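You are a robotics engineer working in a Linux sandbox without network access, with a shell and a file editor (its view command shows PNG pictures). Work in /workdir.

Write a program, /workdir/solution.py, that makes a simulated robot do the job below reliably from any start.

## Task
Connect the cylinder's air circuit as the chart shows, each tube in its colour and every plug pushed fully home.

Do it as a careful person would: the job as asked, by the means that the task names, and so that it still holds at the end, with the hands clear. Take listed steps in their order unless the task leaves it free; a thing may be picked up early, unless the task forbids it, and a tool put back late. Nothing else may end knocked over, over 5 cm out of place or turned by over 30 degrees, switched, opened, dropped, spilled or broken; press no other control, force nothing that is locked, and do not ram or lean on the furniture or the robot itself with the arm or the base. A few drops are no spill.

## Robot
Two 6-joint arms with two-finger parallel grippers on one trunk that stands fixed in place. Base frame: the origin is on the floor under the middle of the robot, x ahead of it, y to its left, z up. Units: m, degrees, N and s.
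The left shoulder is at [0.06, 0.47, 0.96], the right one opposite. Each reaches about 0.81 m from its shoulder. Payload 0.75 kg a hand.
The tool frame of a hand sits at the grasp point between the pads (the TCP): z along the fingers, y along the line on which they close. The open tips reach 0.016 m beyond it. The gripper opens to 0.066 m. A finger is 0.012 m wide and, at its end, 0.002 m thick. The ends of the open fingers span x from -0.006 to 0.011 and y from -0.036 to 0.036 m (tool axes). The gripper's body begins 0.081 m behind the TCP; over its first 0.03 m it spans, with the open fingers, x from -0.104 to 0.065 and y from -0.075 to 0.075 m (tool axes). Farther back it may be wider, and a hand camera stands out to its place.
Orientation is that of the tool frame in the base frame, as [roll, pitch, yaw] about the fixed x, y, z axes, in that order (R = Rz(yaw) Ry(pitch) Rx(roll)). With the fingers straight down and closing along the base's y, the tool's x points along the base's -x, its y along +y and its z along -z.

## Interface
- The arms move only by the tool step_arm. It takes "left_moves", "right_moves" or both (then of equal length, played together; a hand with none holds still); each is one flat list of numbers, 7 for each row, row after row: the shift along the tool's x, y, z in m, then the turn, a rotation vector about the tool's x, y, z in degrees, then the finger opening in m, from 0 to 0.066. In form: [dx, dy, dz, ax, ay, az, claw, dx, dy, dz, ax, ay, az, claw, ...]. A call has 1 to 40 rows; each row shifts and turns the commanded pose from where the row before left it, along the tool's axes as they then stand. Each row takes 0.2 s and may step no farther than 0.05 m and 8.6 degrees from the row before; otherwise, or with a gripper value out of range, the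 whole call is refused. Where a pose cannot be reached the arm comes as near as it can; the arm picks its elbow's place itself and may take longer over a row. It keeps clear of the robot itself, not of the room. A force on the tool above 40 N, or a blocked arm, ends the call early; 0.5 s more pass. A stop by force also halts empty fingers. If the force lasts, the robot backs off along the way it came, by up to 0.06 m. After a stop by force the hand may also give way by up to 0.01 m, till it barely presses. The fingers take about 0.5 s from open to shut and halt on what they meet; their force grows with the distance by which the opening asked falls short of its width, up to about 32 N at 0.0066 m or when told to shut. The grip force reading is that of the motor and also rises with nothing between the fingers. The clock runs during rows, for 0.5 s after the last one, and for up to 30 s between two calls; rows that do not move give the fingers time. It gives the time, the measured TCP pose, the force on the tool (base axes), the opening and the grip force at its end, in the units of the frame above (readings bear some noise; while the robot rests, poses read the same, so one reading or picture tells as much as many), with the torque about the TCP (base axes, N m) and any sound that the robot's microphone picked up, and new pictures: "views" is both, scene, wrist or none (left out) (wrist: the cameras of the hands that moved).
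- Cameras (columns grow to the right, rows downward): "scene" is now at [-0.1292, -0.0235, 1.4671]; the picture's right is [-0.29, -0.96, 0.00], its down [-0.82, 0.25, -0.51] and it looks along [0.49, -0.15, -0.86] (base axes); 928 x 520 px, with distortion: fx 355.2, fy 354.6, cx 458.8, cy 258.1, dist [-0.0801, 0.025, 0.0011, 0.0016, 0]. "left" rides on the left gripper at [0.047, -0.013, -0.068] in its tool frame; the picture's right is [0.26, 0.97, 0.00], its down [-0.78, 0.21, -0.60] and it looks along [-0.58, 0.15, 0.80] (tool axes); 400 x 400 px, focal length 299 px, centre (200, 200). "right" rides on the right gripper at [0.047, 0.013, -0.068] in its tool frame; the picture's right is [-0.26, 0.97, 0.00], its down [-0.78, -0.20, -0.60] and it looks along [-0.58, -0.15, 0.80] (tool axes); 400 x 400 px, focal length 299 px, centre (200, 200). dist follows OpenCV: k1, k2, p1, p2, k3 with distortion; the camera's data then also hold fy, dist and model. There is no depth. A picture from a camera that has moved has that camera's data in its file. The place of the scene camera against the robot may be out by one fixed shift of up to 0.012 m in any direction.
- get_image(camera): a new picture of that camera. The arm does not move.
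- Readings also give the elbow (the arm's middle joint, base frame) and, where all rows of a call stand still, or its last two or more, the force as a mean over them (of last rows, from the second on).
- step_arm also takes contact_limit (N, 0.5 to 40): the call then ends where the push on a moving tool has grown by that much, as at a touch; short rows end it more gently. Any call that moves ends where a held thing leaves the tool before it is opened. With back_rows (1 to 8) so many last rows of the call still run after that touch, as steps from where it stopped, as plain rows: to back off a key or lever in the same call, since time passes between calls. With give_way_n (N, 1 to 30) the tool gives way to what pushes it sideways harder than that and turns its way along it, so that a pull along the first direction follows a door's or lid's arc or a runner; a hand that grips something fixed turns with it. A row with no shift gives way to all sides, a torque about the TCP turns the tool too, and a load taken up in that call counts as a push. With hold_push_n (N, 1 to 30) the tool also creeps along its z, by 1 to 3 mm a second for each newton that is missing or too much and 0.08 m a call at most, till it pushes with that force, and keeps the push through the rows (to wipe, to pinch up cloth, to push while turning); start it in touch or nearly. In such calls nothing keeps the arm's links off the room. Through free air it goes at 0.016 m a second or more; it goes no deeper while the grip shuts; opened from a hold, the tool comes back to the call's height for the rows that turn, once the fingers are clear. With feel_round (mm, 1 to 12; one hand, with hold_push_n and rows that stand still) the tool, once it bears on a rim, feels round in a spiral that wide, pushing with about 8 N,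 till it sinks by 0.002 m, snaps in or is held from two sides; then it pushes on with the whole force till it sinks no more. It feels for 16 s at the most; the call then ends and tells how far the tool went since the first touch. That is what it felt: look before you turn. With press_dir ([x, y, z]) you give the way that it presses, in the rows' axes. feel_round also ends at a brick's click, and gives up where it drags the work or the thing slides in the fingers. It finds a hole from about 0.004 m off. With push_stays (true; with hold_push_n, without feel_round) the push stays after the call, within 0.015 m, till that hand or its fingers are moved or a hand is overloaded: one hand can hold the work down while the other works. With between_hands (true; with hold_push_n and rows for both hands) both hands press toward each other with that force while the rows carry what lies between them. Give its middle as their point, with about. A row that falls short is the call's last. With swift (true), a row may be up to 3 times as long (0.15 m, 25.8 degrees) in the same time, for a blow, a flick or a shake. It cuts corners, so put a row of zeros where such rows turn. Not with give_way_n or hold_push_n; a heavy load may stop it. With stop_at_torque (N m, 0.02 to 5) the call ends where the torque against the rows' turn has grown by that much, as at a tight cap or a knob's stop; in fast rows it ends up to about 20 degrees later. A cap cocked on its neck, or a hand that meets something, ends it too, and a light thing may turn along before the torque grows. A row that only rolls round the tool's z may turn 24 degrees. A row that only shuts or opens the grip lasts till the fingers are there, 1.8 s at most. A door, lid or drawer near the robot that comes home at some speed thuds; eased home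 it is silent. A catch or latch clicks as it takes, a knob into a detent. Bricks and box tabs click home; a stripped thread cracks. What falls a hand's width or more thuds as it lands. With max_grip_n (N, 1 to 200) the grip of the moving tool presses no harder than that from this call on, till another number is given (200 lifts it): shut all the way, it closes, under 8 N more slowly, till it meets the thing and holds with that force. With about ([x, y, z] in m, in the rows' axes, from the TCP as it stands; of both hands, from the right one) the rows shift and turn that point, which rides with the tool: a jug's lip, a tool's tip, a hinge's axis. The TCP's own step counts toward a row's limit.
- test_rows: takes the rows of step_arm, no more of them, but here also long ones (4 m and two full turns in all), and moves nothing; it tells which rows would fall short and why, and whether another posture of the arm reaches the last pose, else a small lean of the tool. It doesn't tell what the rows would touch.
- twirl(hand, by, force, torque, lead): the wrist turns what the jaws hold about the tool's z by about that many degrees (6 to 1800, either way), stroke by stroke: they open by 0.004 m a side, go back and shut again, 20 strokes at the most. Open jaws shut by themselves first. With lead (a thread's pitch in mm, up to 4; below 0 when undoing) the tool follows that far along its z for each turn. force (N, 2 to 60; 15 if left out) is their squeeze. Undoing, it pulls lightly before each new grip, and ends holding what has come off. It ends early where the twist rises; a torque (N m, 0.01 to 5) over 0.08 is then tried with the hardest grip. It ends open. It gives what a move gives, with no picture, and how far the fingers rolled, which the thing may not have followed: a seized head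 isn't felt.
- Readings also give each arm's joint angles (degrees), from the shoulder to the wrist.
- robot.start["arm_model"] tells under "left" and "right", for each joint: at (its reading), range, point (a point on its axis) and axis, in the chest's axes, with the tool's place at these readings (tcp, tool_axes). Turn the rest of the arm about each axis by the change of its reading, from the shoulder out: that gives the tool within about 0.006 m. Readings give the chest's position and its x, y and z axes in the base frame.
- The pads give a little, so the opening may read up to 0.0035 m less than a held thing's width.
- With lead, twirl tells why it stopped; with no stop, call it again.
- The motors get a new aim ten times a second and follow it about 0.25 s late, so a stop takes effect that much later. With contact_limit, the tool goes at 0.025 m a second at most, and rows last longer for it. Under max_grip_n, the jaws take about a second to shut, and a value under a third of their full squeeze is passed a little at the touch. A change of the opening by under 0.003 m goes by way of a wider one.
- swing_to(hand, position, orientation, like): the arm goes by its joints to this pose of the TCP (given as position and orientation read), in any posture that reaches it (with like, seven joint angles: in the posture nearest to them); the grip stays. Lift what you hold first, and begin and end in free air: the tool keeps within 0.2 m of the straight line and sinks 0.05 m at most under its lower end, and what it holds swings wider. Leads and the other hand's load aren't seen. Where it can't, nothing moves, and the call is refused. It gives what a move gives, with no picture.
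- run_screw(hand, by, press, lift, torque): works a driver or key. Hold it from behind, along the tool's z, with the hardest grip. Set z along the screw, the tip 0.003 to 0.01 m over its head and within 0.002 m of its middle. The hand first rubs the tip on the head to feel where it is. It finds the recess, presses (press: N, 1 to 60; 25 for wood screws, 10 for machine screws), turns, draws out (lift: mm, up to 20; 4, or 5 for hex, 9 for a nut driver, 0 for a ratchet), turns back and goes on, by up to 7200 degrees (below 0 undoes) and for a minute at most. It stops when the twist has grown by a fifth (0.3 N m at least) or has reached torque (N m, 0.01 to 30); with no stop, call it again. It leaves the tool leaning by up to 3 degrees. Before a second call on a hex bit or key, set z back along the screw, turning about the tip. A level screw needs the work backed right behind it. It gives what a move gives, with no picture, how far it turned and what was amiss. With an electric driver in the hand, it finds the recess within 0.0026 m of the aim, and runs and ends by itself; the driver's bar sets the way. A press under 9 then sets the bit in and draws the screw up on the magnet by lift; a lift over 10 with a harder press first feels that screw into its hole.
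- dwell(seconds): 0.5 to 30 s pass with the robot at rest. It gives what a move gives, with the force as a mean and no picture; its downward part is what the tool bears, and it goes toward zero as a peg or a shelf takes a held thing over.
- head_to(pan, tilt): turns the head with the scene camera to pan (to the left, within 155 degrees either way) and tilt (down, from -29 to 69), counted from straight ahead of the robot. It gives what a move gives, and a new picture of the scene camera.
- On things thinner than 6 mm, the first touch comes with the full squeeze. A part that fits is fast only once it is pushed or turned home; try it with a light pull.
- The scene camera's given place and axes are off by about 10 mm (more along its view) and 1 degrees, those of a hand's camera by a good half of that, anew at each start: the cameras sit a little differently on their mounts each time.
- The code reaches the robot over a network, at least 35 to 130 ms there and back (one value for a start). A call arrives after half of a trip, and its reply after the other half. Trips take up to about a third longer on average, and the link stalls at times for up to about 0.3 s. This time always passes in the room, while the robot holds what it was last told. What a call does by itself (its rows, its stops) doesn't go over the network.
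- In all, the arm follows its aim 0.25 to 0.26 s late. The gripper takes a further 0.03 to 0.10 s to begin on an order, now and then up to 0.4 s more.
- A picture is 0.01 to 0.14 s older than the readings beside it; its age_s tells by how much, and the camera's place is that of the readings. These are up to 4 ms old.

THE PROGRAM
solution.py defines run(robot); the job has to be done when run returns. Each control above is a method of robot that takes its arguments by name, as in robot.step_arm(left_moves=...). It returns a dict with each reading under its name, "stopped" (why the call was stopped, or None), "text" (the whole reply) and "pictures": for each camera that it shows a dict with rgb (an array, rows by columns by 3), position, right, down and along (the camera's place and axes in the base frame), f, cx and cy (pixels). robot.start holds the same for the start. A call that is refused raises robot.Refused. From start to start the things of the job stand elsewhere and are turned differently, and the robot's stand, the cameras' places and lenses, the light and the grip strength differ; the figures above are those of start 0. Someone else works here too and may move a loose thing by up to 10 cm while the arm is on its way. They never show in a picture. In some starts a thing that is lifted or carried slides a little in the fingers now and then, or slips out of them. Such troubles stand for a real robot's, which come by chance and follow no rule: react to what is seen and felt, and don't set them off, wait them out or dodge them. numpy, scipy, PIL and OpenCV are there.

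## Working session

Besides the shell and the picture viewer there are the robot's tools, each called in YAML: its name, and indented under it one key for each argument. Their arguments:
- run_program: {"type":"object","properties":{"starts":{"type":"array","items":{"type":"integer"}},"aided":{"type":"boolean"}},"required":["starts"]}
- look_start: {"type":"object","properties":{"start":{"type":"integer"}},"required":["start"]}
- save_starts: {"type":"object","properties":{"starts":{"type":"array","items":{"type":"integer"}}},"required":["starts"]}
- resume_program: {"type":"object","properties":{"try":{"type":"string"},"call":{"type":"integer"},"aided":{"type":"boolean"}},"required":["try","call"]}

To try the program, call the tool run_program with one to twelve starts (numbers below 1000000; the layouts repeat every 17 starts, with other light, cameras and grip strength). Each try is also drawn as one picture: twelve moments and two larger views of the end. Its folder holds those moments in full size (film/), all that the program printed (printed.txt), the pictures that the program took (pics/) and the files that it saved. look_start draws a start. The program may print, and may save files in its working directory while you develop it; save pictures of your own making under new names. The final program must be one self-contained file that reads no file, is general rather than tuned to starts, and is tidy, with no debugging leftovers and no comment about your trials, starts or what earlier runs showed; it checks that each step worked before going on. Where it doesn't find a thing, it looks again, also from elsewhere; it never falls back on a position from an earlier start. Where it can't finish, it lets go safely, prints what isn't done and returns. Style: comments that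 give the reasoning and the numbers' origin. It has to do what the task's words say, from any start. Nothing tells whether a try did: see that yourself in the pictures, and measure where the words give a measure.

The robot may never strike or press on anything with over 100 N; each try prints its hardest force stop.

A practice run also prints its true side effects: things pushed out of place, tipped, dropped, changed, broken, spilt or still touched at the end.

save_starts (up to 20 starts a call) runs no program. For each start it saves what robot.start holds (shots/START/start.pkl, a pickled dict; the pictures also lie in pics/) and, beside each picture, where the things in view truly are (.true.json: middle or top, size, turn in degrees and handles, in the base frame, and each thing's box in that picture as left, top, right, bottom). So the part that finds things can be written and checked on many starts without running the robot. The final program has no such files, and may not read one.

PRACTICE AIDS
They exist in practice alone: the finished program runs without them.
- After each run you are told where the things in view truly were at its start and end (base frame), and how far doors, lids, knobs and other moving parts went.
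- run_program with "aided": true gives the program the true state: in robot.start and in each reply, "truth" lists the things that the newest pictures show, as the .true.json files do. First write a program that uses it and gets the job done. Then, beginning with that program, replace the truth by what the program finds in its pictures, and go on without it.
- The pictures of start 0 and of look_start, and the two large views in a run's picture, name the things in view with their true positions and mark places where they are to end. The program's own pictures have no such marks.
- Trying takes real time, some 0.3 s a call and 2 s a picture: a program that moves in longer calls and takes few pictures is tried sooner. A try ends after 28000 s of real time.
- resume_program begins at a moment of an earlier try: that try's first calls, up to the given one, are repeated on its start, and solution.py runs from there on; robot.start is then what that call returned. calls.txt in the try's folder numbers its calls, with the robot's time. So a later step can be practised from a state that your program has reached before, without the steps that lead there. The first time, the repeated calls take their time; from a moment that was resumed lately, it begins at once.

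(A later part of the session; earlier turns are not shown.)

run_program:
  starts: [140,153,154,155,156,157,158,159,160,174]

```text
start 140: the program ran to its end; ended at 1148 s after 576 calls; force stops 0; side effects: none; picture: runs/044_start140/film.png
truly, at the start (base frame, m): blue air tube middle [0.35, 0.413, 0.743]; blue tube plug middle [0.284, 0.323, 0.746], turned -23.0 degrees; blue tube plug middle [0.332, 0.303, 0.746], turned -23.0 degrees; blue air tube middle [0.639, -0.286, 0.743]; blue tube plug middle [0.614, -0.177, 0.746], turned -1.0 degrees; blue tube plug middle [0.666, -0.177, 0.746], turned -1.0 degrees; yellow air tube middle [0.49, -0.309, 0.743]; yellow tube plug middle [0.431, -0.214, 0.746], turned 18.0 degrees; yellow tube plug middle [0.48, -0.197, 0.746], turned 18.0 degrees; red air tube middle [0.547, 0.444, 0.743]; red tube plug middle [0.536, 0.332, 0.746], turned 8.0 degrees; red tube plug middle [0.588, 0.34, 0.746], turned 8.0 degrees; red air tube middle [0.469, 0.426, 0.743]; red tube plug middle [0.429, 0.321, 0.746], turned -7.0 degrees; red tube plug middle [0.481, 0.314, 0.746], turned -7.0 degrees; circuit chart middle [0.765, 0.12, 0.873], turned -94.0 degrees
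truly, at the end (base frame, m): blue air tube middle [0.467, 0.221, 0.797]; blue tube plug middle [0.481, 0.17, 0.799], turned 180.0 degrees; blue tube plug middle [0.396, 0.19, 0.799], turned -110.0 degrees; blue air tube middle [0.391, 0.018, 0.802]; blue tube plug middle [0.396, 0.14, 0.799], turned 92.0 degrees; blue tube plug middle [0.405, -0.038, 0.799], turned 96.0 degrees; yellow air tube middle [0.422, 0.074, 0.804]; yellow tube plug middle [0.431, 0.026, 0.799], turned 85.0 degrees; yellow tube plug middle [0.481, 0.128, 0.799], turned 21.0 degrees; red air tube middle [0.534, 0.038, 0.812]; red tube plug middle [0.571, 0.095, 0.799], turned 160.0 degrees; red tube plug middle [0.457, -0.015, 0.799], turned 161.0 degrees; red air tube middle [0.495, -0.043, 0.801]; red tube plug middle [0.457, -0.061, 0.799], turned -62.0 degrees; red tube plug middle [0.571, -0.025, 0.799], turned 74.0 degrees

start 153: the program ran to its end; ended at 756 s after 396 calls; force stops 0; side effects: none; picture: runs/044_start153/film.png
truly, at the start (base frame, m): blue air tube middle [0.377, 0.332, 0.743]; blue tube plug middle [0.369, 0.221, 0.746], turned 9.0 degrees; blue tube plug middle [0.421, 0.229, 0.746], turned 9.0 degrees; blue air tube middle [0.67, -0.38, 0.743]; blue tube plug middle [0.611, -0.284, 0.746], turned 18.0 degrees; blue tube plug middle [0.661, -0.268, 0.746], turned 18.0 degrees; yellow air tube middle [0.446, -0.365, 0.743]; yellow tube plug middle [0.44, -0.253, 0.746], turned -10.0 degrees; yellow tube plug middle [0.491, -0.262, 0.746], turned -10.0 degrees; red air tube middle [0.687, 0.344, 0.743]; red tube plug middle [0.65, 0.238, 0.746], turned -6.0 degrees; red tube plug middle [0.701, 0.232, 0.746], turned -6.0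 degrees; red air tube middle [0.535, 0.359, 0.743]; red tube plug middle [0.503, 0.252, 0.746], turned -4.0 degrees; red tube plug middle [0.555, 0.249, 0.746], turned -4.0 degrees
truly, at the end (base frame, m): blue air tube middle [0.53, 0.114, 0.801]; blue tube plug middle [0.531, 0.07, 0.799], turned 149.0 degrees; blue tube plug middle [0.446, 0.09, 0.799], turned -124.0 degrees; blue air tube middle [0.494, -0.061, 0.847]; blue tube plug middle [0.455, -0.138, 0.799], turned 49.0 degrees; blue tube plug middle [0.446, 0.04, 0.799], turned 37.0 degrees; yellow air tube middle [0.514, -0.055, 0.819]; yellow tube plug middle [0.481, -0.074, 0.799], turned 69.0 degrees; yellow tube plug middle [0.531, 0.028, 0.799], turned 16.0 degrees; red air tube middle [0.597, -0.059, 0.826]; red tube plug middle [0.621, -0.005, 0.799], turned 178.0 degrees; red tube plug middle [0.507, -0.116, 0.799], turned 141.0 degrees; red air tube middle [0.586, -0.191, 0.805]; red tube plug middle [0.621, -0.125, 0.799], turned 66.0 degrees; red tube plug middle [0.507, -0.162, 0.799], turned 104.0 degrees

start 154: the program ran to its end; ended at 3894 s after 2301 calls; force stops 1, the hardest at 40 N; side effects: none; picture: runs/044_start154/film.png
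truly, at the start (base frame, m): blue air tube middle [0.417, 0.315, 0.743]; blue tube plug middle [0.346, 0.229, 0.746], turned -26.0 degrees; blue tube plug middle [0.392, 0.206, 0.746], turned -26.0 degrees; blue air tube middle [0.665, -0.395, 0.743]; blue tube plug middle [0.656, -0.283, 0.746], turned -9.0 degrees; blue tube plug middle [0.707, -0.291, 0.746], turned -9.0 degrees; yellow air tube middle [0.574, -0.367, 0.743]; yellow tube plug middle [0.494, -0.289, 0.746], turned 32.0 degrees; yellow tube plug middle [0.538, -0.261, 0.746], turned 32.0 degrees; red air tube middle [0.662, 0.317, 0.743]; red tube plug middle [0.605, 0.22, 0.746], turned -17.0 degrees; red tube plug middle [0.655, 0.205, 0.746], turned -17.0 degrees; red air tube middle [0.511, 0.361, 0.743]; red tube plug middle [0.497, 0.249, 0.746], turned 6.0 degrees; red tube plug middle [0.549, 0.255, 0.746], turned 6.0 degrees
truly, at the end (base frame, m): blue air tube middle [0.296, 0.433, 0.688]; blue tube plug middle [0.387, 0.525, 0.752], turned 114.0 degrees; blue tube plug middle [0.28, 0.418, 0.526], turned 140.0 degrees; blue air tube middle [0.43, -0.053, 0.802]; blue tube plug middle [0.455, -0.138, 0.799], turned 56.0 degrees; blue tube plug middle [0.446, 0.04, 0.799], turned 30.0 degrees; yellow air tube middle [0.566, -0.015, 0.821]; yellow tube plug middle [0.481, -0.073, 0.8], turned 88.0 degrees; yellow tube plug middle [0.531, 0.07, 0.799], turned -174.0 degrees; red air tube middle [0.585, -0.086, 0.814]; red tube plug middle [0.621, -0.005, 0.799], turned 156.0 degrees; red tube plug middle [0.507, -0.116, 0.799], turned 106.0 degrees; red air tube middle [0.592, -0.19, 0.799]; red tube plug middle [0.621, -0.125, 0.799], turned 31.0 degrees; red tube plug middle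 [0.507, -0.162, 0.799], turned 116.0 degrees
Not done: the blue tube between P1 and A.

start 155: the program ran to its end; ended at 709 s after 376 calls; force stops 0; side effects: none; picture: runs/044_start155/film.png
truly, at the start (base frame, m): blue air tube middle [0.313, 0.398, 0.743]; blue tube plug middle [0.313, 0.286, 0.746], turned 13.0 degrees; blue tube plug middle [0.364, 0.299, 0.746], turned 13.0 degrees; blue air tube middle [0.692, -0.287, 0.743]; blue tube plug middle [0.62, -0.2, 0.746], turned 26.0 degrees; blue tube plug middle [0.667, -0.178, 0.746], turned 26.0 degrees; yellow air tube middle [0.439, -0.347, 0.743]; yellow tube plug middle [0.455, -0.236, 0.746], turned -22.0 degrees; yellow tube plug middle [0.503, -0.256, 0.746], turned -22.0 degrees; red air tube middle [0.584, 0.408, 0.743]; red tube plug middle [0.557, 0.299, 0.746], turned -1.0 degrees; red tube plug middle [0.609, 0.298, 0.746], turned -1.0 degrees; red air tube middle [0.496, 0.363, 0.743]; red tube plug middle [0.459, 0.258, 0.746], turned -6.0 degrees; red tube plug middle [0.511, 0.252, 0.746], turned -6.0 degrees; circuit chart middle [0.768, 0.081, 0.873], turned -96.0 degrees
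truly, at the end (base frame, m): blue air tube middle [0.468, 0.166, 0.797]; blue tube plug middle [0.481, 0.12, 0.799], turned 151.0 degrees; blue tube plug middle [0.396, 0.14, 0.799], turned -155.0 degrees; blue air tube middle [0.436, -0.029, 0.83]; blue tube plug middle [0.405, -0.088, 0.8], turned 66.0 degrees; blue tube plug middle [0.396, 0.09, 0.799], turned 33.0 degrees; yellow air tube middle [0.505, 0.011, 0.815]; yellow tube plug middle [0.481, 0.078, 0.799], turned 129.0 degrees; yellow tube plug middle [0.431, -0.024, 0.799], turned 70.0 degrees; red air tube middle [0.534, 0.02, 0.801]; red tube plug middle [0.457, -0.066, 0.799], turned 88.0 degrees; red tube plug middle [0.571, 0.045, 0.799], turned 160.0 degrees; red air tube middle [0.509, -0.098, 0.798]; red tube plug middle [0.457, -0.112, 0.799], turned -89.0 degrees; red tube plug middle [0.571, -0.075, 0.799], turned 55.0 degrees

start 156: the program ran to its end; ended at 812 s after 428 calls; force stops 0; side effects: none; picture: runs/044_start156/film.png
truly, at the start (base frame, m): blue air tube middle [0.388, 0.521, 0.744]; blue tube plug middle [0.353, 0.415, 0.746], turned -5.0 degrees; blue tube plug middle [0.404, 0.41, 0.746], turned -5.0 degrees; blue air tube middle [0.609, -0.222, 0.743]; blue tube plug middle [0.548, -0.128, 0.746], turned 20.0 degrees; blue tube plug middle [0.597, -0.111, 0.746], turned 20.0 degrees; yellow air tube middle [0.438, -0.228, 0.743]; yellow tube plug middle [0.362, -0.146, 0.746], turned 29.0 degrees; yellow tube plug middle [0.407, -0.121, 0.746], turned 29.0 degrees; red air tube middle [0.601, 0.501, 0.743]; red tube plug middle [0.551, 0.4, 0.746], turned -13.0 degrees; red tube plug middle [0.602, 0.389, 0.746], turned -13.0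 degrees; red air tube middle [0.406, 0.452, 0.743]; red tube plug middle [0.373, 0.345, 0.746], turned -4.0 degrees; red tube plug middle [0.425, 0.341, 0.746], turned -4.0 degrees
truly, at the end (base frame, m): blue air tube middle [0.484, 0.258, 0.802]; blue tube plug middle [0.481, 0.22, 0.799], turned 157.0 degrees; blue tube plug middle [0.396, 0.24, 0.799], turned -140.0 degrees; blue air tube middle [0.437, 0.075, 0.833]; blue tube plug middle [0.405, 0.012, 0.799], turned 83.0 degrees; blue tube plug middle [0.396, 0.19, 0.798], turned 44.0 degrees; yellow air tube middle [0.44, 0.149, 0.802]; yellow tube plug middle [0.431, 0.076, 0.799], turned -60.0 degrees; yellow tube plug middle [0.481, 0.178, 0.799], turned -172.0 degrees; red air tube middle [0.545, 0.096, 0.816]; red tube plug middle [0.571, 0.145, 0.799], turned 164.0 degrees; red tube plug middle [0.457, 0.034, 0.799], turned 176.0 degrees; red air tube middle [0.513, 0.012, 0.805]; red tube plug middle [0.571, 0.025, 0.8], turned 169.0 degrees; red tube plug middle [0.457, -0.012, 0.799], turned 73.0 degrees

start 157: the program ran to its end; ended at 940 s after 479 calls; force stops 1, the hardest at 40 N; side effects: none; picture: runs/044_start157/film.png
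truly, at the start (base frame, m): blue air tube middle [0.35, 0.413, 0.743]; blue tube plug middle [0.284, 0.323, 0.746], turned -23.0 degrees; blue tube plug middle [0.332, 0.303, 0.746], turned -23.0 degrees; blue air tube middle [0.639, -0.286, 0.743]; blue tube plug middle [0.614, -0.177, 0.746], turned -1.0 degrees; blue tube plug middle [0.666, -0.178, 0.746], turned -1.0 degrees; yellow air tube middle [0.49, -0.309, 0.743]; yellow tube plug middle [0.431, -0.214, 0.746], turned 18.0 degrees; yellow tube plug middle [0.48, -0.197, 0.746], turned 18.0 degrees; red air tube middle [0.547, 0.444, 0.743]; red tube plug middle [0.537, 0.332, 0.746], turned 8.0 degrees; red tube plug middle [0.588, 0.339, 0.746], turned 8.0 degrees; red air tube middle [0.469, 0.426, 0.743]; red tube plug middle [0.429, 0.321, 0.746], turned -8.0 degrees; red tube plug middle [0.481, 0.314, 0.746], turned -8.0 degrees; circuit chart middle [0.765, 0.12, 0.873], turned -94.0 degrees
truly, at the end (base frame, m): blue air tube middle [0.477, 0.216, 0.801]; blue tube plug middle [0.481, 0.17, 0.799], turned 164.0 degrees; blue tube plug middle [0.396, 0.19, 0.8], turned -126.0 degrees; blue air tube middle [0.425, 0.028, 0.83]; blue tube plug middle [0.405, -0.038, 0.8], turned 99.0 degrees; blue tube plug middle [0.396, 0.14, 0.799], turned 57.0 degrees; yellow air tube middle [0.504, 0.063, 0.814]; yellow tube plug middle [0.481, 0.128, 0.799], turned 69.0 degrees; yellow tube plug middle [0.431, 0.026, 0.799], turned 99.0 degrees; red air tube middle [0.49, 0.055, 0.801]; red tube plug middle [0.571, 0.095, 0.799], turned 180.0 degrees; red tube plug middle [0.456, -0.016, 0.799], turned 142.0 degrees; red air tube middle [0.527, -0.077, 0.805]; red tube plug middle [0.457, -0.062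, 0.799], turned 101.0 degrees; red tube plug middle [0.571, -0.025, 0.799], turned 40.0 degrees

start 158: the program ran to its end; ended at 855 s after 446 calls; force stops 0; side effects: none; picture: runs/044_start158/film.png
truly, at the start (base frame, m): blue air tube middle [0.325, 0.364, 0.743]; blue tube plug middle [0.291, 0.257, 0.746], turned -4.0 degrees; blue tube plug middle [0.343, 0.254, 0.746], turned -4.0 degrees; blue air tube middle [0.504, -0.334, 0.743]; blue tube plug middle [0.504, -0.222, 0.746], turned -13.0 degrees; blue tube plug middle [0.554, -0.234, 0.746], turned -13.0 degrees; yellow air tube middle [0.337, -0.356, 0.743]; yellow tube plug middle [0.35, -0.245, 0.746], turned -20.0 degrees; yellow tube plug middle [0.398, -0.263, 0.746], turned -20.0 degrees; red air tube middle [0.615, 0.349, 0.743]; red tube plug middle [0.568, 0.247, 0.746], turned -11.0 degrees; red tube plug middle [0.619, 0.237, 0.746], turned -11.0 degrees; red air tube middle [0.425, 0.384, 0.743]; red tube plug middle [0.417, 0.272, 0.746], turned 10.0 degrees; red tube plug middle [0.469, 0.28, 0.746], turned 10.0 degrees; circuit chart middle [0.695, -0.018, 0.873], turned -94.0 degrees
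truly, at the end (base frame, m): blue air tube middle [0.436, 0.099, 0.806]; blue tube plug middle [0.431, 0.12, 0.799], turned 143.0 degrees; blue tube plug middle [0.346, 0.14, 0.799], turned 140.0 degrees; blue air tube middle [0.36, -0.031, 0.809]; blue tube plug middle [0.346, 0.09, 0.799], turned 144.0 degrees; blue tube plug middle [0.355, -0.088, 0.799], turned 93.0 degrees; yellow air tube middle [0.457, 0.005, 0.827]; yellow tube plug middle [0.431, 0.078, 0.8], turned 121.0 degrees; yellow tube plug middle [0.381, -0.024, 0.799], turned 101.0 degrees; red air tube middle [0.479, -0.015, 0.805]; red tube plug middle [0.521, 0.045, 0.799], turned 171.0 degrees; red tube plug middle [0.407, -0.066, 0.799], turned 158.0 degrees; red air tube middle [0.459, -0.085, 0.798]; red tube plug middle [0.407, -0.112, 0.799], turned -67.0 degrees; red tube plug middle [0.521, -0.075, 0.8], turned 87.0 degrees

start 159: the program ran to its end; ended at 1023 s after 599 calls; force stops 0; side effects: none; picture: runs/044_start159/film.png
truly, at the start (base frame, m): blue air tube middle [0.346, 0.346, 0.744]; blue tube plug middle [0.295, 0.247, 0.746], turned -15.0 degrees; blue tube plug middle [0.346, 0.233, 0.747], turned -11.0 degrees; blue air tube middle [0.53, -0.425, 0.743]; blue tube plug middle [0.488, -0.321, 0.746], turned 8.0 degrees; blue tube plug middle [0.54, -0.313, 0.746], turned 8.0 degrees; yellow air tube middle [0.39, -0.395, 0.743]; yellow tube plug middle [0.387, -0.283, 0.746], turned -12.0 degrees; yellow tube plug middle [0.438, -0.294, 0.746], turned -12.0 degrees; red air tube middle [0.481, 0.316, 0.743]; red tube plug middle [0.526, 0.213, 0.746], turned 36.0 degrees; red tube plug middle [0.567, 0.244, 0.746], turned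 36.0 degrees; red air tube middle [0.387, 0.314, 0.744]; red tube plug middle [0.427, 0.206, 0.746], turned 29.0 degrees; red tube plug middle [0.466, 0.238, 0.746], turned 30.0 degrees; circuit chart middle [0.734, -0.16, 0.873], turned -88.0 degrees
truly, at the end (base frame, m): blue air tube middle [0.429, 0.113, 0.803]; blue tube plug middle [0.431, 0.07, 0.799], turned 179.0 degrees; blue tube plug middle [0.346, 0.09, 0.799], turned -139.0 degrees; blue air tube middle [0.379, -0.065, 0.83]; blue tube plug middle [0.355, -0.138, 0.799], turned 81.0 degrees; blue tube plug middle [0.346, 0.04, 0.799], turned 79.0 degrees; yellow air tube middle [0.443, -0.017, 0.804]; yellow tube plug middle [0.381, -0.074, 0.799], turned 86.0 degrees; yellow tube plug middle [0.431, 0.028, 0.799], turned 27.0 degrees; red air tube middle [0.484, -0.037, 0.806]; red tube plug middle [0.521, -0.005, 0.799], turned 141.0 degrees; red tube plug middle [0.407, -0.116, 0.8], turned -155.0 degrees; red air tube middle [0.457, -0.136, 0.797]; red tube plug middle [0.407, -0.162, 0.799], turned -93.0 degrees; red tube plug middle [0.521, -0.125, 0.799], turned 87.0 degrees

start 160: the program ran to its end; ended at 781 s after 411 calls; force stops 0; side effects: none; picture: runs/044_start160/film.png
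truly, at the start (base frame, m): blue air tube middle [0.328, 0.333, 0.744]; blue tube plug middle [0.272, 0.235, 0.746], turned -13.0 degrees; blue tube plug middle [0.322, 0.222, 0.746], turned -18.0 degrees; blue air tube middle [0.464, -0.399, 0.743]; blue tube plug middle [0.494, -0.291, 0.746], turned -29.0 degrees; blue tube plug middle [0.539, -0.316, 0.746], turned -29.0 degrees; yellow air tube middle [0.352, -0.393, 0.743]; yellow tube plug middle [0.339, -0.282, 0.746], turned -7.0 degrees; yellow tube plug middle [0.391, -0.288, 0.746], turned -7.0 degrees; red air tube middle [0.57, 0.32, 0.743]; red tube plug middle [0.502, 0.23, 0.746], turned -24.0 degrees; red tube plug middle [0.55, 0.209, 0.746], turned -24.0 degrees; red air tube middle [0.341, 0.345, 0.745]; red tube plug middle [0.369, 0.236, 0.747], turned 21.0 degrees; red tube plug middle [0.415, 0.261, 0.746], turned 28.0 degrees; circuit chart middle [0.727, 0.046, 0.873], turned -87.0 degrees
truly, at the end (base frame, m): blue air tube middle [0.425, 0.122, 0.803]; blue tube plug middle [0.431, 0.07, 0.799], turned 177.0 degrees; blue tube plug middle [0.346, 0.09, 0.8], turned -25.0 degrees; blue air tube middle [0.379, -0.075, 0.826]; blue tube plug middle [0.355, -0.138, 0.8], turned 83.0 degrees; blue tube plug middle [0.346, 0.04, 0.799], turned 45.0 degrees; yellow air tube middle [0.446, -0.022, 0.806]; yellow tube plug middle [0.381, -0.074, 0.8], turned 83.0 degrees; yellow tube plug middle [0.431, 0.028, 0.799], turned 11.0 degrees; red air tube middle [0.472, -0.063, 0.804]; red tube plug middle [0.521, -0.005, 0.799], turned 170.0 degrees; red tube plug middle [0.407, -0.116, 0.799], turned 150.0 degrees; red air tube middle [0.444, -0.136, 0.803]; red tube plug middle [0.407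, -0.162, 0.799], turned -99.0 degrees; red tube plug middle [0.521, -0.125, 0.799], turned 114.0 degrees

start 174: the program ran to its end; ended at 766 s after 422 calls; force stops 0; side effects: none; picture: runs/044_start174/film.png
truly, at the start (base frame, m): blue air tube middle [0.35, 0.413, 0.743]; blue tube plug middle [0.284, 0.323, 0.746], turned -23.0 degrees; blue tube plug middle [0.332, 0.303, 0.746], turned -23.0 degrees; blue air tube middle [0.639, -0.286, 0.743]; blue tube plug middle [0.614, -0.177, 0.746], turned -1.0 degrees; blue tube plug middle [0.666, -0.178, 0.746], turned -1.0 degrees; yellow air tube middle [0.49, -0.309, 0.743]; yellow tube plug middle [0.431, -0.214, 0.746], turned 18.0 degrees; yellow tube plug middle [0.48, -0.197, 0.746], turned 18.0 degrees; red air tube middle [0.547, 0.444, 0.743]; red tube plug middle [0.537, 0.332, 0.746], turned 8.0 degrees; red tube plug middle [0.588, 0.339, 0.746], turned 8.0 degrees; red air tube middle [0.469, 0.426, 0.743]; red tube plug middle [0.429, 0.321, 0.746], turned -8.0 degrees; red tube plug middle [0.481, 0.314, 0.746], turned -8.0 degrees
truly, at the end (base frame, m): blue air tube middle [0.473, 0.216, 0.799]; blue tube plug middle [0.481, 0.17, 0.799], turned 167.0 degrees; blue tube plug middle [0.396, 0.19, 0.8], turned -131.0 degrees; blue air tube middle [0.432, 0.023, 0.825]; blue tube plug middle [0.405, -0.038, 0.799], turned 95.0 degrees; blue tube plug middle [0.396, 0.14, 0.799], turned 34.0 degrees; yellow air tube middle [0.428, 0.06, 0.809]; yellow tube plug middle [0.431, 0.026, 0.799], turned 87.0 degrees; yellow tube plug middle [0.481, 0.128, 0.799], turned 19.0 degrees; red air tube middle [0.531, 0.054, 0.809]; red tube plug middle [0.571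, 0.095, 0.799], turned 178.0 degrees; red tube plug middle [0.457, -0.016, 0.799], turned 170.0 degrees; red air tube middle [0.497, -0.046, 0.798]; red tube plug middle [0.457, -0.062, 0.799], turned -84.0 degrees; red tube plug middle [0.571, -0.025, 0.799], turned 68.0 degrees
```

```bash
cd /workdir; python3 dev/seq.py 044 | cut -c1-260 | head -120
```

```text
140 hSR p+ pSM2 pSC pSM4 pSM14 pSP2 pSP1 pSA p+ pSM1 pSB
153 hSR pSM2 pSC pSM4 pSM14 pSP2 pSP1 pSA pSM1 pSB
154 hSR pSM2 pSC d+ pSM4 pSM14 pSP2 p+ pSA p+*5 l+*2 p+*5 l+*2 d+*2 p+ l+ p+ d0 l+ p+ d+ l+*2 p+ d+ p+ d0 l+ p? p+ d+ d0 d+ p0 p^P R? d? d0*2 p?*2 d0P! l? R? l+ pSP2 R? p? pSM1 pSB
155 hSR pSM2 pSC pSM4 pSM14 pSP2 pSP1 pSA pSM1 pSB
156 pSR pSM2 pSC pSM4 hSP2 pSM14 pSP1 pSA pSM1 pSB
157 hSR p^ R? l+ pS!M2 pSC pSM4 pSM14 pSP2 pSP1 pSA pSM1 pSB
158 hSR pSM2 pSC pSM4 p+ pSM14 pSP2 p+ pSA pSP1 pSM1 pSB
159 hSR pSM2 pSC p?*2 d+*2 pSM4 pSM14 pSP2 pSP1 pSA pSM1 pSB
160 hSR pSM2 pSC pSM4 pSM14 pSP2 pSP1 pSA pSM1 pSB
174 hSR l+ pSM2 pSC pSM4 pSM14 pSP2 pSP1 pSA pSM1 pSB
[('R?', 4), ('d+', 9), ('d0', 6), ('d?', 1), ('hS', 10), ('l+', 12), ('l?', 1), ('p+', 21), ('p0', 1), ('p?', 6), ('pS', 90), ('p^', 2)]
```

```bash
cd /workdir; grep -n "MOVE\|RECHECK" runs/044_start154/dbg.txt | head -30 | cut -c1-200; grep -c EXACT runs/044_*/dbg.txt; grep -n "port P2" -B3 -A3 runs/044_start154/dbg.txt | head -150 | cut -c1-200
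```

```text
16: 34 MOVE red hand over right R 5.1 ('left', 65, False, 0, 0, 0, 0.026, 0.003) [ 72.1 332.5 -44.7] (array([ -15. , -319.5]), -120)
65:112 MOVE red plug in right M2 0.0 ('right', 55, False, 0, 0, 0, 0.026, 0.003) [  45.5 -321.2  -44.7] None
86:146 MOVE red plug in left C 2.8 ('left', 55, False, 10, 0, 0, 0.026, 0.003) [129.5 298.7 -44.7] (array([-59.3, 306.5]), 130)
115:196 MOVE red drag left M4 13.7 ('left', 90, False, 0, 0, 0, 0.02, 0.003) [-21.7 260.8 -34.1] None
124:248 MOVE red plug in left M4 1.8 ('left', 64, False, 0, 0, 0, 0.026, 0.003) [ -3.5 328.6 -44.7] None
144:277 MOVE yellow plug in right M14 0.2 ('right', 55, False, 0, 0, 0, 0.026, 0.003) [  14.3 -217.3  -44.7] (array([ -53.8, -305.3]), -100)
167:316 MOVE yellow plug in right P2 0.0 ('right', 55, False, 0, 0, 0, 0.026, 0.003) [-115.6 -294.1  -44.7] None
204:372 MOVE blue plug in left P1 0.0 ('left', 55, False, 0, 0, 0, 0.026, 0.003) [-130.   308.5  -44.7] (array([ -3.8, 449.3]), 100)
221:403 MOVE blue plug in left A 0.3 ('left', 55, False, 0, 0, 0, 0.026, 0.003) [ 53.6 331.  -44.7] (array([120. , 432.5]), 60)
242:439 MOVE blue plug in left P1 0.0 ('left', 55, False, 0, 0, 0, 0.026, 0.003) [106.4 380.4 -44.7] None
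272:482 MOVE blue plug in left P1 0.0 ('left', 55, False, 0, 0, 0, 0.026, 0.003) [-67.3 358.5 -44.7] None
311:535 MOVE blue plug in left P1 0.0 ('left', 55, False, 0, 0, 0, 0.026, 0.003) [-19.4 411.1 -44.7] None
345:584 MOVE blue plug in left P1 0.0 ('left', 55, False, 0, 0, 0, 0.026, 0.003) [-71.7 402.6 -44.7] None
363:610 MOVE blue plug in left P1 0.0 ('left', 55, False, 0, 0, 0, 0.026, 0.003) [-22.  406.3 -44.7] None
381:636 MOVE blue lay down left P1 9.0 ('left', 90, False, 0, 0, 0, 0.026, 0.003) [-65.3 401.1 -44.7] None
391:657 MOVE blue lay down left P1 9.0 ('left', 90, False, 0, 0, 0, 0.026, 0.003) [-23.3 411.4 -44.7] None
401:677 MOVE blue plug in left P1 0.0 ('left', 55, False, 0, 0, 0, 0.026, 0.003) [-64.4 404.4 -44.7] None
419:703 MOVE blue plug in left P1 0.0 ('left', 55, False, 0, 0, 0, 0.026, 0.003) [-33.6 421.3 -44.7] None
437:732 MOVE blue plug in left P1 0.0 ('left', 55, False, 0, 0, 0, 0.026, 0.003) [ 58.1 420.8 -44.7] None
455:761 MOVE blue plug in left P1 0.0 ('left', 55, False, 0, 0, 0, 0.026, 0.003) [-70.3 416.  -44.7] None
473:791 MOVE blue plug in left P1 0.0 ('left', 55, False, 0, 0, 0, 0.026, 0.003) [ 18.3 419.  -44.7] None
491:820 MOVE blue lay down left P1 9.0 ('left', 90, False, 0, 0, 0, 0.026, 0.003) [-74.1 410.  -44.7] None
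501:841 MOVE blue lay down left P1 9.0 ('left', 90, False, 0, 0, 0, 0.026, 0.003) [ 21.  419.6 -44.7] None
523:873 MOVE blue drag left P1 13.3 ('left', 90, False, 0, 0, 0, 0.02, 0.003) [-73.5 349.2 -41.2] None
545:946 MOVE blue drag left P1 13.2 ('left', 90, False, 0, 0, 0, 0.02, 0.003) [ 35.5 304.4 -38. ] None
555:1007 MOVE blue plug in left P1 0.0 ('left', 55, False, 0, 0, 0, 0.026, 0.003) [-93.3 384.1 -44.7] None
567:1025 MOVE blue lay down left P1 9.0 ('left', 90, False, 0, 0, 0, 0.026, 0.003) [-74.5 273.9 -44.7] None
577:1046 MOVE blue plug in left P1 0.0 ('left', 55, False, 0, 0, 0, 0.026, 0.003) [-29.9 441.7 -44.7] None
607:1086 MOVE blue drag left P1 11.3 ('left', 90, False, 0, 0, 0, 0.02, 0.003) [  9.3 367.6 -26.7] None
627:1127 MOVE blue lay down left P1 9.0 ('left', 90, False, 0, 0, 0, 0.026, 0.003) [ 64.3 423.  -44.7] None
runs/044_start140/dbg.txt:1
runs/044_start153/dbg.txt:1
runs/044_start154/dbg.txt:0
runs/044_start155/dbg.txt:0
runs/044_start156/dbg.txt:0
runs/044_start157/dbg.txt:0
runs/044_start158/dbg.txt:0
runs/044_start159/dbg.txt:0
runs/044_start160/dbg.txt:0
runs/044_start174/dbg.txt:0
171-325   down [1.4 0.7 0.8] [-3.2 -2.2  2.8]
172-328   held 0.57 gap 0.0112 ahead 5.8 deep 3.2 y -0.3 slant 57 side 1
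173-330   held 0.50 gap 0.0112 ahead 5.6 deep 3.3 y -0.2 slant 59 side 1
174:330   port P2 0.42 [ 1.7 33.6 -2.4] tip [-25.1 -65.7  22.7] tilt [-2.8 -0.5]
175-332   held 0.38 gap 0.0112 ahead 5.5 deep 3.7 y -0.1 slant 58 side 1
176:332   port P2 0.45 [ 1.1  3.9 -0.2] tip [ -8.  -24.2   5.5] tilt [0.4 0.5]
177-334   held 0.42 gap 0.0112 ahead 5.6 deep 3.9 y -0.1 slant 59 side 1
178:334   port P2 0.53 [-0.3  0.8  0.5] tip [-0.3  1.9  5.9] tilt [-0.  0.]
179-339   settled [-0.6 -1.1  2.7]
180-340   touch [ 1.3 -0.7  3.2] [-1.9 -2.7  2.3]
181-341   felt [  4.    9.1 -12.2] [-0.7 -0.6  0.5] ): it sank and bears again, or i
--
186-346   bear 18 9 [ 6.1  0.6 -1.5] [-1.  -0.6 22.1]
187-347   pull 3 13.8 [-0.8 -0.6 -0.5]
188-350   held 0.45 gap 0.0114 ahead 4.7 deep 3.3 y -0.2 slant 61 side 2
189:350   port P2 0.46 [-0.2 -3.  -0.4] tip [-46.7 -10.3  27.9] tilt [-2.   0.7]
190-352   held 0.47 gap 0.0114 ahead 4.6 deep 3.6 y -0.3 slant 58 side 2
191:352   port P2 0.46 [-1.1  0.9  0.1] tip [-20.8   3.   10.9] tilt [2.4 1.8]
192-354   held 0.45 gap 0.0114 ahead 4.7 deep 3.2 y -0.3 slant 58 side 1
193:354   port P2 0.34 [-0.2  0.5  0.1] tip [2.6 2.2 7.2] tilt [0.8 1.2]
194-359   settled [ 0.  -0.1  4.8]
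195-360   touch [-0.1 -1.  -1.9] [-5.3 -5.   8.6]
196-361   felt [-0.2  1.1 -6.9] [ 0.3 -0.9  0.5] ): it sank and bears again, or i
--
1146-2191   down [ 0.1 -0.7 -0.8] [1.  1.1 1.5]
1147-2194   held 0.54 gap 0.0114 ahead 2.0 deep 10.1 y -0.2 slant 59 side 1
1148-2196   held 0.49 gap 0.0114 ahead 2.1 deep 9.8 y -0.2 slant 61 side 1
1149:2196   port P2 0.52 [-1.1  6.3  1.8] tip [-13.2 -41.2  17. ] tilt [-3.9 -3.1]
1150-2198   held 0.53 gap 0.0114 ahead 2.5 deep 10.7 y -0.1 slant 64 side 1
1151:2198   port P2 0.47 [-0.5 -0.5  0.3] tip [ -3.3 -22.4   6. ] tilt [-2.2 -2.1]
1152-2200   held 0.52 gap 0.0114 ahead 2.1 deep 10.0 y -0.2 slant 61 side 1
1153:2200   port P2 0.44 [-0.2  0.4  0.2] tip [ 3.  -0.6  3.6] tilt [1.9 2. ]
1154-2205   settled [-0.2  0.   4.1]
1155-2206   touch [-0.3 -0.4 -2.9] [ 0.6 -0.6  2.3]
1156-2207   felt [  0.8   0.1 -10.8] [-1.6 -2.9  9.3] 
```

```bash
cd /workdir; sed -n '1,15p;144,222p' runs/044_start154/dbg.txt | cut -c1-220; ls runs/044_start154 | head -20; ls runs/044_start154/*port* | head -40
```

```text
  7   shift [-2.7  0.7 -4. ] [-2.6  0.6 -3.6]
  9   shift [-2.7  0.7 -3.8] [-2.7  0.7 -3.8]
 12   shift [-2.6  0.6 -3.5] [-2.7  0.7 -3.8]
 14   shift [-2.6  0.7 -3.6] [-2.6  0.6 -3.6]
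 16   shift [-2.7  0.7 -3.7] [-2.7  0.7 -3.7]
 16 survey left shift [-2.7  0.7 -3.7] [  8.1 -12.2  -0.2] [ 3.  -1.9 -4.5] 7
 21   shift [ -0.5   2.7 -13.5] [ -0.6   2.8 -13.6]
 23   shift [ -0.5   2.6 -12.9] [ -0.5   2.7 -13.5]
 26   shift [ -0.5   2.6 -13. ] [ -0.5   2.6 -13. ]
 28   shift [ -0.5   2.9 -14. ] [ -0.5   2.7 -13.5]
 30   shift [ -0.5   3.1 -13.9] [ -0.6   2.8 -13.6]
 30 survey right shift [ -0.6   2.8 -13.6] [ 7.9 -8.7  3.2] [ 1.1 -1.6  1.8] 6
 33 bench [ 0.482 -0.072  0.791] scene error [  8.  -10.4   0. ] [array([ 0.1, -1.7, -0.2]), array([-0.1,  1.7,  3.2])]
 34 chart 0.44 [276.  96. -51.] -6 M14 0.00 M1 0.24 M4 0.00 M2 0.00 C 0.00 R 0.00 P2 0.03 P1 0.17 B 0.32 A 0.32
 34 scene red 0.0 (72,332) -80; 0.0 (18,328) -80; 0.0 (176,283) -109; 0.0 (129,298) -100; 6.9 (-1,512) -170; 8.6 (38,520) 10;
277 MOVE yellow plug in right M14 0.2 ('right', 55, False, 0, 0, 0, 0.026, 0.003) [  14.3 -217.3  -44.7] (array([ -53.8, -305.3]), -100)
279   near 1.07 0.47 [ 2.  -0.1  0.8] yaw 120->123 pitch 1
279   grasp ('right', 55, False, 0, 0, 0, 0.026, 0.003)
281   near 1.21 0.57 [-1.9 -0.4  0. ] yaw 123->122 pitch 4
285   down [-0.1 -0.7  0.6] [-2.3 -0.5  1.8]
288   held 0.53 gap 0.0114 ahead 3.9 deep 2.1 y -0.5 slant 57 side 1
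293   held 0.43 gap 0.0114 ahead 3.8 deep 1.6 y -0.2 slant 56 side 2
293   port M14 0.44 [ 0.7 -1.2  0.2] tip [-17.1 -31.4  13.4] tilt [-0.6  1.8]
295   held 0.43 gap 0.0114 ahead 3.6 deep 2.8 y 0.1 slant 62 side 2
295   port M14 0.50 [ 0.3  0.6 -0.4] tip [ -8.  -24.6   8.7] tilt [-4.1 -4. ]
297   held 0.52 gap 0.0114 ahead 3.7 deep 1.3 y -0.3 slant 58 side 1
297   port M14 0.48 [-0.1  0.3  0.4] tip [6.8 2.7 5.3] tilt [3.6 2.9]
302   settled [-0.7  0.7  4.1]
303   touch [ 1.8  0.7 -1. ] [-3.6 -2.1  1.8]
304   felt [ 0.8  1.  -7.4] [-2.1 -1.6  1.8] ): it sank and bears again, or i
305   bear 9 0 [-0.  -0.1 -0.4] [-2.   0.2 13.6]
306   bear 12 0 [ 0.2 -0.4 -0.4] [-2.9 -0.3 17.1]
307   bear 12 9 [ 1.  -0.4 -1.4] [-4.4  0.5 14.9]
308   bear 15 9 [ 1.3 -0.2 -2.9] [ 3.2 -0.2 15.8]
309    heard: snap
309   bear 18 9 [ 4.2 -0.3 -7.4] [ 6.  -0.4 19.9]
316 chart 0.44 [276.  96. -51.] -6 M14* 0.83 M1 0.23 M4* 0.81 M2* 0.85 C* 0.89 R* 0.85 P2 0.02 P1 0.17 B 0.32 A 0.33
316 scene yellow 0.0 (-115,-294) -130; 27.2 (-23,-116) 40; 13.3 (-41,-153) -130; 27.9 (78,-60) -100; 14.5 (-38,-189) -90; 29.4 (89,-16) -19;
316 MOVE yellow plug in right P2 0.0 ('right', 55, False, 0, 0, 0, 0.026, 0.003) [-115.6 -294.1  -44.7] None
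318   near 1.13 0.49 [-18.3  11.5  -6. ] yaw -130->-134 pitch 1
318   grasp ('right', 55, False, 0, 0, 0, 0.026, 0.003)
320   near 1.15 0.54 [-5.8  3.   3.9] yaw -134->-135 pitch 1
325   down [1.4 0.7 0.8] [-3.2 -2.2  2.8]
328   held 0.57 gap 0.0112 ahead 5.8 deep 3.2 y -0.3 slant 57 side 1
330   held 0.50 gap 0.0112 ahead 5.6 deep 3.3 y -0.2 slant 59 side 1
330   port P2 0.42 [ 1.7 33.6 -2.4] tip [-25.1 -65.7  22.7] tilt [-2.8 -0.5]
332   held 0.38 gap 0.0112 ahead 5.5 deep 3.7 y -0.1 slant 58 side 1
332   port P2 0.45 [ 1.1  3.9 -0.2] tip [ -8.  -24.2   5.5] tilt [0.4 0.5]
334   held 0.42 gap 0.0112 ahead 5.6 deep 3.9 y -0.1 slant 59 side 1
334   port P2 0.53 [-0.3  0.8  0.5] tip [-0.3  1.9  5.9] tilt [-0.  0.]
339   settled [-0.6 -1.1  2.7]
340   touch [ 1.3 -0.7  3.2] [-1.9 -2.7  2.3]
341   felt [  4.    9.1 -12.2] [-0.7 -0.6  0.5] ): it sank and bears again, or i
342   bear 9 0 [-0.6  0.2 -0.4] [13.4  1.4 10.9]
343   bear 12 0 [-1.   0.1 -0.5] [-1.4 -0.3 13.4]
344   bear 12 9 [ 4.2 -0.  -1. ] [-5.9  1.5 18.6]
345   bear 15 9 [ 5.3  0.3 -1.3] [-4.  -0.7 18.9]
346   bear 18 9 [ 6.1  0.6 -1.5] [-1.  -0.6 22.1]
347   pull 3 13.8 [-0.8 -0.6 -0.5]
350   held 0.45 gap 0.0114 ahead 4.7 deep 3.3 y -0.2 slant 61 side 2
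350   port P2 0.46 [-0.2 -3.  -0.4] tip [-46.7 -10.3  27.9] tilt [-2.   0.7]
352   held 0.47 gap 0.0114 ahead 4.6 deep 3.6 y -0.3 slant 58 side 2
352   port P2 0.46 [-1.1  0.9  0.1] tip [-20.8   3.   10.9] tilt [2.4 1.8]
354   held 0.45 gap 0.0114 ahead 4.7 deep 3.2 y -0.3 slant 58 side 1
354   port P2 0.34 [-0.2  0.5  0.1] tip [2.6 2.2 7.2] tilt [0.8 1.2]
359   settled [ 0.  -0.1  4.8]
360   touch [-0.1 -1.  -1.9] [-5.3 -5.   8.6]
361   felt [-0.2  1.1 -6.9] [ 0.3 -0.9  0.5] ): it sank and bears again, or i
362   bear 9 0 [ 0.1  0.  -0.3] [-6.4 -0.4 14.2]
363   bear 12 0 [ 0.2 -0.2 -0.7] [-0.3 -0.  15.1]
364   bear 12 9 [ 1.6 -0.  -3. ] [-1.  -0.6 19. ]
365    heard: snap
365   bear 15 9 [ 3.   0.1 -6.8] [-1.3  1.9 17.2]
372 chart 0.44 [276.  96. -51.] -6 M14* 0.84 M1 0.23 M4* 0.87 M2* 0.84 C* 0.89 R* 0.85 P2* 0.02 P1 0.00 B 0.32 A 0.32
372 scene blue 0.0 (-130,308) -109; 0.0 (-85,284) -120; 0.0 (173,-209) 80; 0.0 (224,-217) 80; 6.1 (-63,459) -170; 8.9 (-78,441) -140;
372 MOVE blue plug in left P1 0.0 ('left', 55, False, 0, 0, 0, 0.026, 0.003) [-130.   308.5  -44.7] (array([ -3.8, 449.3]), 100)
374   near 1.24 0.45 [-9.9 -2.6 -1.8] yaw -110->-122 pitch 1
374   grasp ('left', 55, False, 0, 0, 0, 0.026, 0.003)
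376   near 1.27 0.49 [ 0.1 -0.5  0.1] yaw -122->-121 pitch 1
380   down [-0.5 -0.5  1.5] [-3.1  1.8  9.1]
383   held 0.51 gap 0.0114 ahead 3.5 deep 5.8 y 0.1 slant 55 side -0
388   held 0.41 gap 0.0114 ahead 3.5 deep 5.4 y 0.1 slant 54 side -1
388   port P1 0.25 [ 3.   1.7 -3.3] tip [-16.5  33.1  19.6] tilt [-0.  -0.8]
390   held 0.47 gap 0.0114 ahead 3.6 deep 5.2 y 0.2 slant 56 side -0
390   port P1 0.26 [-2.3  4.8  0.1] tip [-39.   14.   26.2] tilt [-0.7  0.5]
392   held 0.41 gap 0.0114 ahead 3.6 deep 5.1 y 0.2 slant 56 side -1
392   port P1 0.26 [ 3.   2.5 -2.8] tip [-11.5  34.   20. ] tilt [-3.   2.8]
394   held 0.45 gap 0.0114 ahead 3.7 deep 5.2 y 0.1 slant 58 side -1
394   port P1 0.26 [ 3.2  2.5 -2.8] tip [-37.5  33.8  32.1] tilt [-3.9  3.1]
394   put down (array([  0., 290.]), -115) 0.0114
403 chart 0.44 [276.  96. -51.] -6 M14* 0.84 M1 0.24 M4* 0.88 M2* 0.84 C* 0.89 R* 0.85 P2* 0.03 P1 0.00 B 0.31 A 0.32
403 scene blue 0.0 (53,331) -69; 0.0 (8,300) -130; 0.0 (173,-209) 80; 0.0 (224,-217) 80; 5.2 (-70,450) -170; 6.8 (-52,460) 160;
403 MOVE blue plug in left A 0.3 ('left', 55, False, 0, 0, 0, 0.026, 0.003) [ 53.6 331.  -44.7] (array([120. , 432.5]), 60)
405   near 1.23 0.46 [-8.6 -3.8 -1.7] yaw -70->-78 pitch 2
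calls.txt
d016_survey.jpg
d030_survey.jpg
d034_scene_blue.jpg
d034_scene_red.jpg
d034_scene_yellow.jpg
d036_near.jpg
d038_near.jpg
d048_near.jpg
d050_near.jpg
d052_near.jpg
d054_near.jpg
d056_near.jpg
d058_near.jpg
d075_portR.jpg
d077_portR.jpg
d079_portR.jpg
d091_portR.jpg
d093_portR.jpg
d095_portR.jpg
runs/044_start154/d075_portR.jpg
runs/044_start154/d077_portR.jpg
runs/044_start154/d079_portR.jpg
runs/044_start154/d091_portR.jpg
runs/044_start154/d093_portR.jpg
runs/044_start154/d095_portR.jpg
runs/044_start154/d1057_portP1.jpg
runs/044_start154/d1059_portP1.jpg
runs/044_start154/d1061_portP1.jpg
runs/044_start154/d1063_portP1.jpg
runs/044_start154/d1156_portP1.jpg
runs/044_start154/d1158_portP1.jpg
runs/044_start154/d1160_portP1.jpg
runs/044_start154/d1162_portP1.jpg
runs/044_start154/d126_portM2.jpg
runs/044_start154/d128_portM2.jpg
runs/044_start154/d130_portM2.jpg
runs/044_start154/d1332_portP1.jpg
runs/044_start154/d1334_portP1.jpg
runs/044_start154/d1336_portP1.jpg
runs/044_start154/d1338_portP1.jpg
runs/044_start154/d1452_portP1.jpg
runs/044_start154/d1454_portP1.jpg
runs/044_start154/d1456_portP1.jpg
runs/044_start154/d1458_portP1.jpg
runs/044_start154/d1591_portP1.jpg
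runs/044_start154/d1593_portP1.jpg
runs/044_start154/d1595_portP1.jpg
runs/044_start154/d1597_portP1.jpg
runs/044_start154/d162_portC.jpg
runs/044_start154/d164_portC.jpg
runs/044_start154/d166_portC.jpg
runs/044_start154/d1852_portP1.jpg
runs/044_start154/d1854_portP1.jpg
runs/044_start154/d1856_portP1.jpg
runs/044_start154/d1858_portP1.jpg
runs/044_start154/d1860_portP1.jpg
runs/044_start154/d2196_portP2.jpg
runs/044_start154/d2198_portP2.jpg
runs/044_start154/d2200_portP2.jpg
```

```bash
cd /workdir/runs/044_start154; python3 -c "
import cv2,numpy as np
fs=['d293_portM14.jpg','d330_portP2.jpg','d332_portP2.jpg','d350_portP2.jpg']
im=[cv2.resize(cv2.imread(f),(700,700)) for f in fs]
cv2.imwrite('/tmp/m.png',np.vstack([np.hstack(im[:2]),np.hstack(im[2:])]))"; cat /workdir/dev/devhooks.py; cat /workdir/dev/portset.py
```

```text
# ---- development only ----
import pickle, time, os
LOG=[]
def near(r,name,p):
    c=[t for t in r.get('truth',[]) if t['name']==name]
    return min(c,key=lambda t:np.linalg.norm(np.array(t['centre'])-p)) if c else None
def plugs(r,col): return [(t['centre'],t.get('yaw'),t.get('tilt')) for t in r.get('truth',[]) if t['name']==col+' tube plug']
def said(r): return [l for l in r['text'].split('\n') if not l.startswith(('left','right','chest','head','t:'))]
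def mm(v): return (np.asarray(v)*1000).round(1)
class Spy:
    """logs every call"""
    def __init__(s,robot): s._r=robot; s.start=robot.start; s.Refused=robot.Refused; s.n=0; s.log=[]
    def __getattr__(s,name):
        f=getattr(s._r,name)
        def g(**kw):
            r=f(**kw); s.n+=1; s.last=r
            if kw.get('camera')=='scene': s.truth_scene=r.get('truth') or []
            s.log.append((s.n,name,kw,{k:v for k,v in r.items() if k!='pictures'}))
            if r.get('stopped') and 'it sank' not in r['stopped']: dbg('!!',name,'t',r.get('t'),'stopped:',r['stopped'],[ (r[h+'_position'],r[h+'_force'],r[h+'_joint angles']) for h in ('left','right') if h+'_moves' in kw])
            for l in r['text'].split('\n'):
                if l.startswith('heard') or 'out of reach' in l: dbg('  ',l)
            return r
        return g
    def dump(s): pickle.dump(s.log,open('log.pkl','wb')); pickle.dump(STATES,open('states.pkl','wb'))
M14S=[(.481,-.074),(.478,-.057),(.442,-.009),(.425,.069),(.469,.039),(.39,-.018),(.388,-.09),(.378,-.085),(.37,-.005),(.37,-.084),(.46,-.005),(.424,.052),(.378,-.067),(.487,-.106),(.436,-.082),(.363,-.129),(.382,.077)]
def start_no(): return int(os.getcwd().split('start')[-1].split('_')[0])
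PICS=[]
def snap(robot,cam,tag,A=None):
    r=robot.get_image(camera=cam); p=r['pictures'][cam]
    PICS.append(dict(tag=tag,cam=cam,pic=p,truth=r.get('truth'),place=None if A is None else A.place,axes=None if A is None else A.axes,gap=None if A is None else A.gap)); return r
def dump_pics():
    for p in PICS:
        if 'rgb' in p['pic']: p['pic']=dict(p['pic']); p['pic']['png']=cv2.imencode('.png',p['pic'].pop('rgb'))[1]
    pickle.dump(PICS,open('pics.pkl','wb'))
ROBOT=None; _LOGF=None
def dbg(*a):
    global _LOGF
    if _LOGF is None: _LOGF=open('dbg.txt','w')
    print('%3d'%ROBOT.n,*a,file=_LOGF,flush=True)
def deg(R): return np.degrees(cv2.Rodrigues(R)[0].ravel()).round(1)
def seat_text(p):
    m,t=p; below=np.array([-abs(t[2])*np.sign(t[0])*np.sign(t[2]),0,abs(t[0])])
    return 'ahead %.1f deep %.1f y %.1f slant %.0f side %.0f'%(1000*(m@t-(FINGERTIP@t).max()),1000*((FINGERTIP@below).max()-m@below),m[1]*1000,np.degrees(np.arctan2(t[0],t[2])),np.degrees(t[1]))
def dbg_pic(view,tag,a=(),b=()):
    im=np.ascontiguousarray(np.clip(view.rgb,0,255).astype(np.uint8)[...,::-1])
    for pts,col in((a,(0,255,0)),(b,(255,0,255))):
        for u in view.project(np.array(pts).reshape(-1,3)):
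            if np.all(np.abs(u)<5000): cv2.circle(im,tuple(np.round(u*8).astype(int)),10,col,-1,cv2.LINE_AA,3)
    cv2.imwrite('d%03d_%s.jpg'%(ROBOT.n,tag),im,[1,92])
def dbg_scene(tag):
    if DBG_SCENES: dbg_pic(View(ROBOT.get_image(camera='scene')['pictures']['scene']),tag)
def dbg_seated(h,bench,colour,name):
    if DBG_SCENES:
        v=h.look(h.tilt); h.see_held(v,colour,h.tilt); dbg('  seated tip',mm(h.tip_place()-bench.port(name)-h.offset)); dbg_pic(v,'seated'+name,[h.tip_place()],[bench.port(name)+h.offset])
def dbg_touch(h,bench,colour,name):
    if DBG_SCENES:
        v=h.look(h.tilt); h.see_held(v,colour,h.tilt); p,m=fit_port(v,bench.port(name)+h.offset,0.002,0.003); t=h.tip_place()
        ray=p-v.place; q=v.place+ray*(t[2]-v.place[2])/ray[2]
        dbg('  at touch: port %.2f'%m,mm(p-bench.port(name)-h.offset),'tip-port',mm(t-p),'tip-port on plane',mm(t-q)); dbg_pic(v,'touch'+name,[p+heading(a)*0.0075 for a in range(0,360,30)],[t])
def dbg_trace(views,bench,colour,plug,course,misses,finished):
    P=[np.array(t['centre']) for t in ROBOT.truth_scene if t['name']==colour+' tube plug']
    dbg('  trace miss %.1f'%misses.sum(),'end',mm(course[-1]-bench.origin),'to true plug',mm(min([distance(p,course[-1]) for p in P],default=0)))
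    ims=[]
    for v in views:
        im=np.ascontiguousarray(np.clip(v.rgb,0,255).astype(np.uint8)[...,::-1]); k=2 if im.shape[1]>500 else 1
        im=cv2.resize(im,None,fx=k,fy=k,interpolation=cv2.INTER_CUBIC)
        for pts,col in[(course,(0,255,0))]+[(f,(255,255,0)) for f in finished]:
            for u in v.project(pts):
                if np.all(np.abs(u)<5000): cv2.circle(im,tuple(np.round(((u+.5)*k-.5)*8).astype(int)),9,col,-1,cv2.LINE_AA,3)
        ims.append(im[280:680,620:1220] if k==2 else im)
    cv2.imwrite('d%03d_trace.jpg'%ROBOT.n,np.hstack(ims),[1,92])
    pickle.dump(dict(views=[dict(place=v.place,axes=v.axes,focal=v.focal,centre=v.centre,distortion=v.distortion,png=cv2.imencode('.png',np.clip(v.rgb,0,255).astype(np.uint8))[1]) for v in views],bench=(bench.origin,bench.chart,bench.chart_yaw,bench.plugged),colour=colour,plug=tuple(plug),truth=P),open('t%04d.pkl'%ROBOT.n,'wb'))
DBG_SCENES=False
STATES=[]
def dbg_state(h,tag,port,view=None,**kw):
    if 'truth' not in ROBOT.start: return
    if view is None: ROBOT.get_image(camera=h.hand)
    r=ROBOT.last; p=dict(r['pictures'][h.hand]); p['png']=cv2.imencode('.png',p.pop('rgb'))[1]
    STATES.append(dict(tag=tag,n=ROBOT.n,hand=h.hand,pic=p,truth=r.get('truth'),port=port,held=h.held and tuple(h.held),tilt=h.tilt,shift=h.shift,place=h.place,axes=h.axes,gap=h.gap,camera=(h.camera_place,h.camera_axes),snapped=h.snapped,**kw))
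_run=run
def run(robot):
    global ROBOT
    ROBOT=Spy(robot)
    try: MAIN(ROBOT)
    finally: ROBOT.dump()
MAIN=_run
"""collects the port looks of runs with their views"""
import sys,re,glob; sys.path.insert(0,'/workdir/dev')
from lib import *
ns={}; load_parts(ns); globals().update(ns)
def nums(s): return [float(x) for x in re.findall(r'-?\d+\.?\d*',s)]
def looks(run):
    L=pickle.load(open('/workdir/runs/%s/log.pkl'%run,'rb')); side={n:kw['camera'] for n,name,kw,r in L if name=='get_image'}
    shots={h:{n:(f,r) for n,f,r in hand_shots(run,h)} for h in('left','right')}
    shift={};tilt={};best={};off={};sure={'left':True,'right':True}; out=[]; mount={}
    for l in open('/workdir/runs/%s/dbg.txt'%run):
        w=l.split()
        if len(w)<2: continue
        if w[1]=='survey':
            x=nums(l)[1:]
            if x[9]>best.get(w[2],0): best[w[2]]=x[9]; tilt[w[2]]=rot_about(np.radians(x[6:9]))
        if w[1]=='shift': shift[side[int(w[0])]]=np.array(nums(l)[4:7])/1000
        if w[1]=='bench':
            x=nums(l)[1:]; origin=np.array(x[:3]); off={'left':np.array(x[6:9])/1000,'right':np.array(x[9:12])/1000}; off0={k:v.copy() for k,v in off.items()}
        if w[1]=='port':
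            n=int(w[0]); h=side[n]; f,r=shots[h][n]; m=float(w[3]); c=np.array(nums(l.split('[')[1].split(']')[0]))/1000; tip=np.array(nums(l.split('[')[2].split(']')[0]))
            found=origin+PORTS[w[2]]+off[h]+c
            out.append(dict(run=run,n=n,h=h,f=f,name=w[2],m=m,found=found,sure=sure[h],first=origin+PORTS[w[2]]+off0[h],shift=shift[h],tilt=tilt[h],place=np.array(r[h+'_position']),tip=tip))
            if m>0.33: off[h]=off[h]+c
            elif m>0.195: sure[h]=False
    return out
def view_of(k):
    v=View(pic(k['f'])); v.place=k['place']+k['tilt'].T@(v.place+v.axes@k['shift']-k['place']); v.axes=k['tilt'].T@v.axes; return v
```

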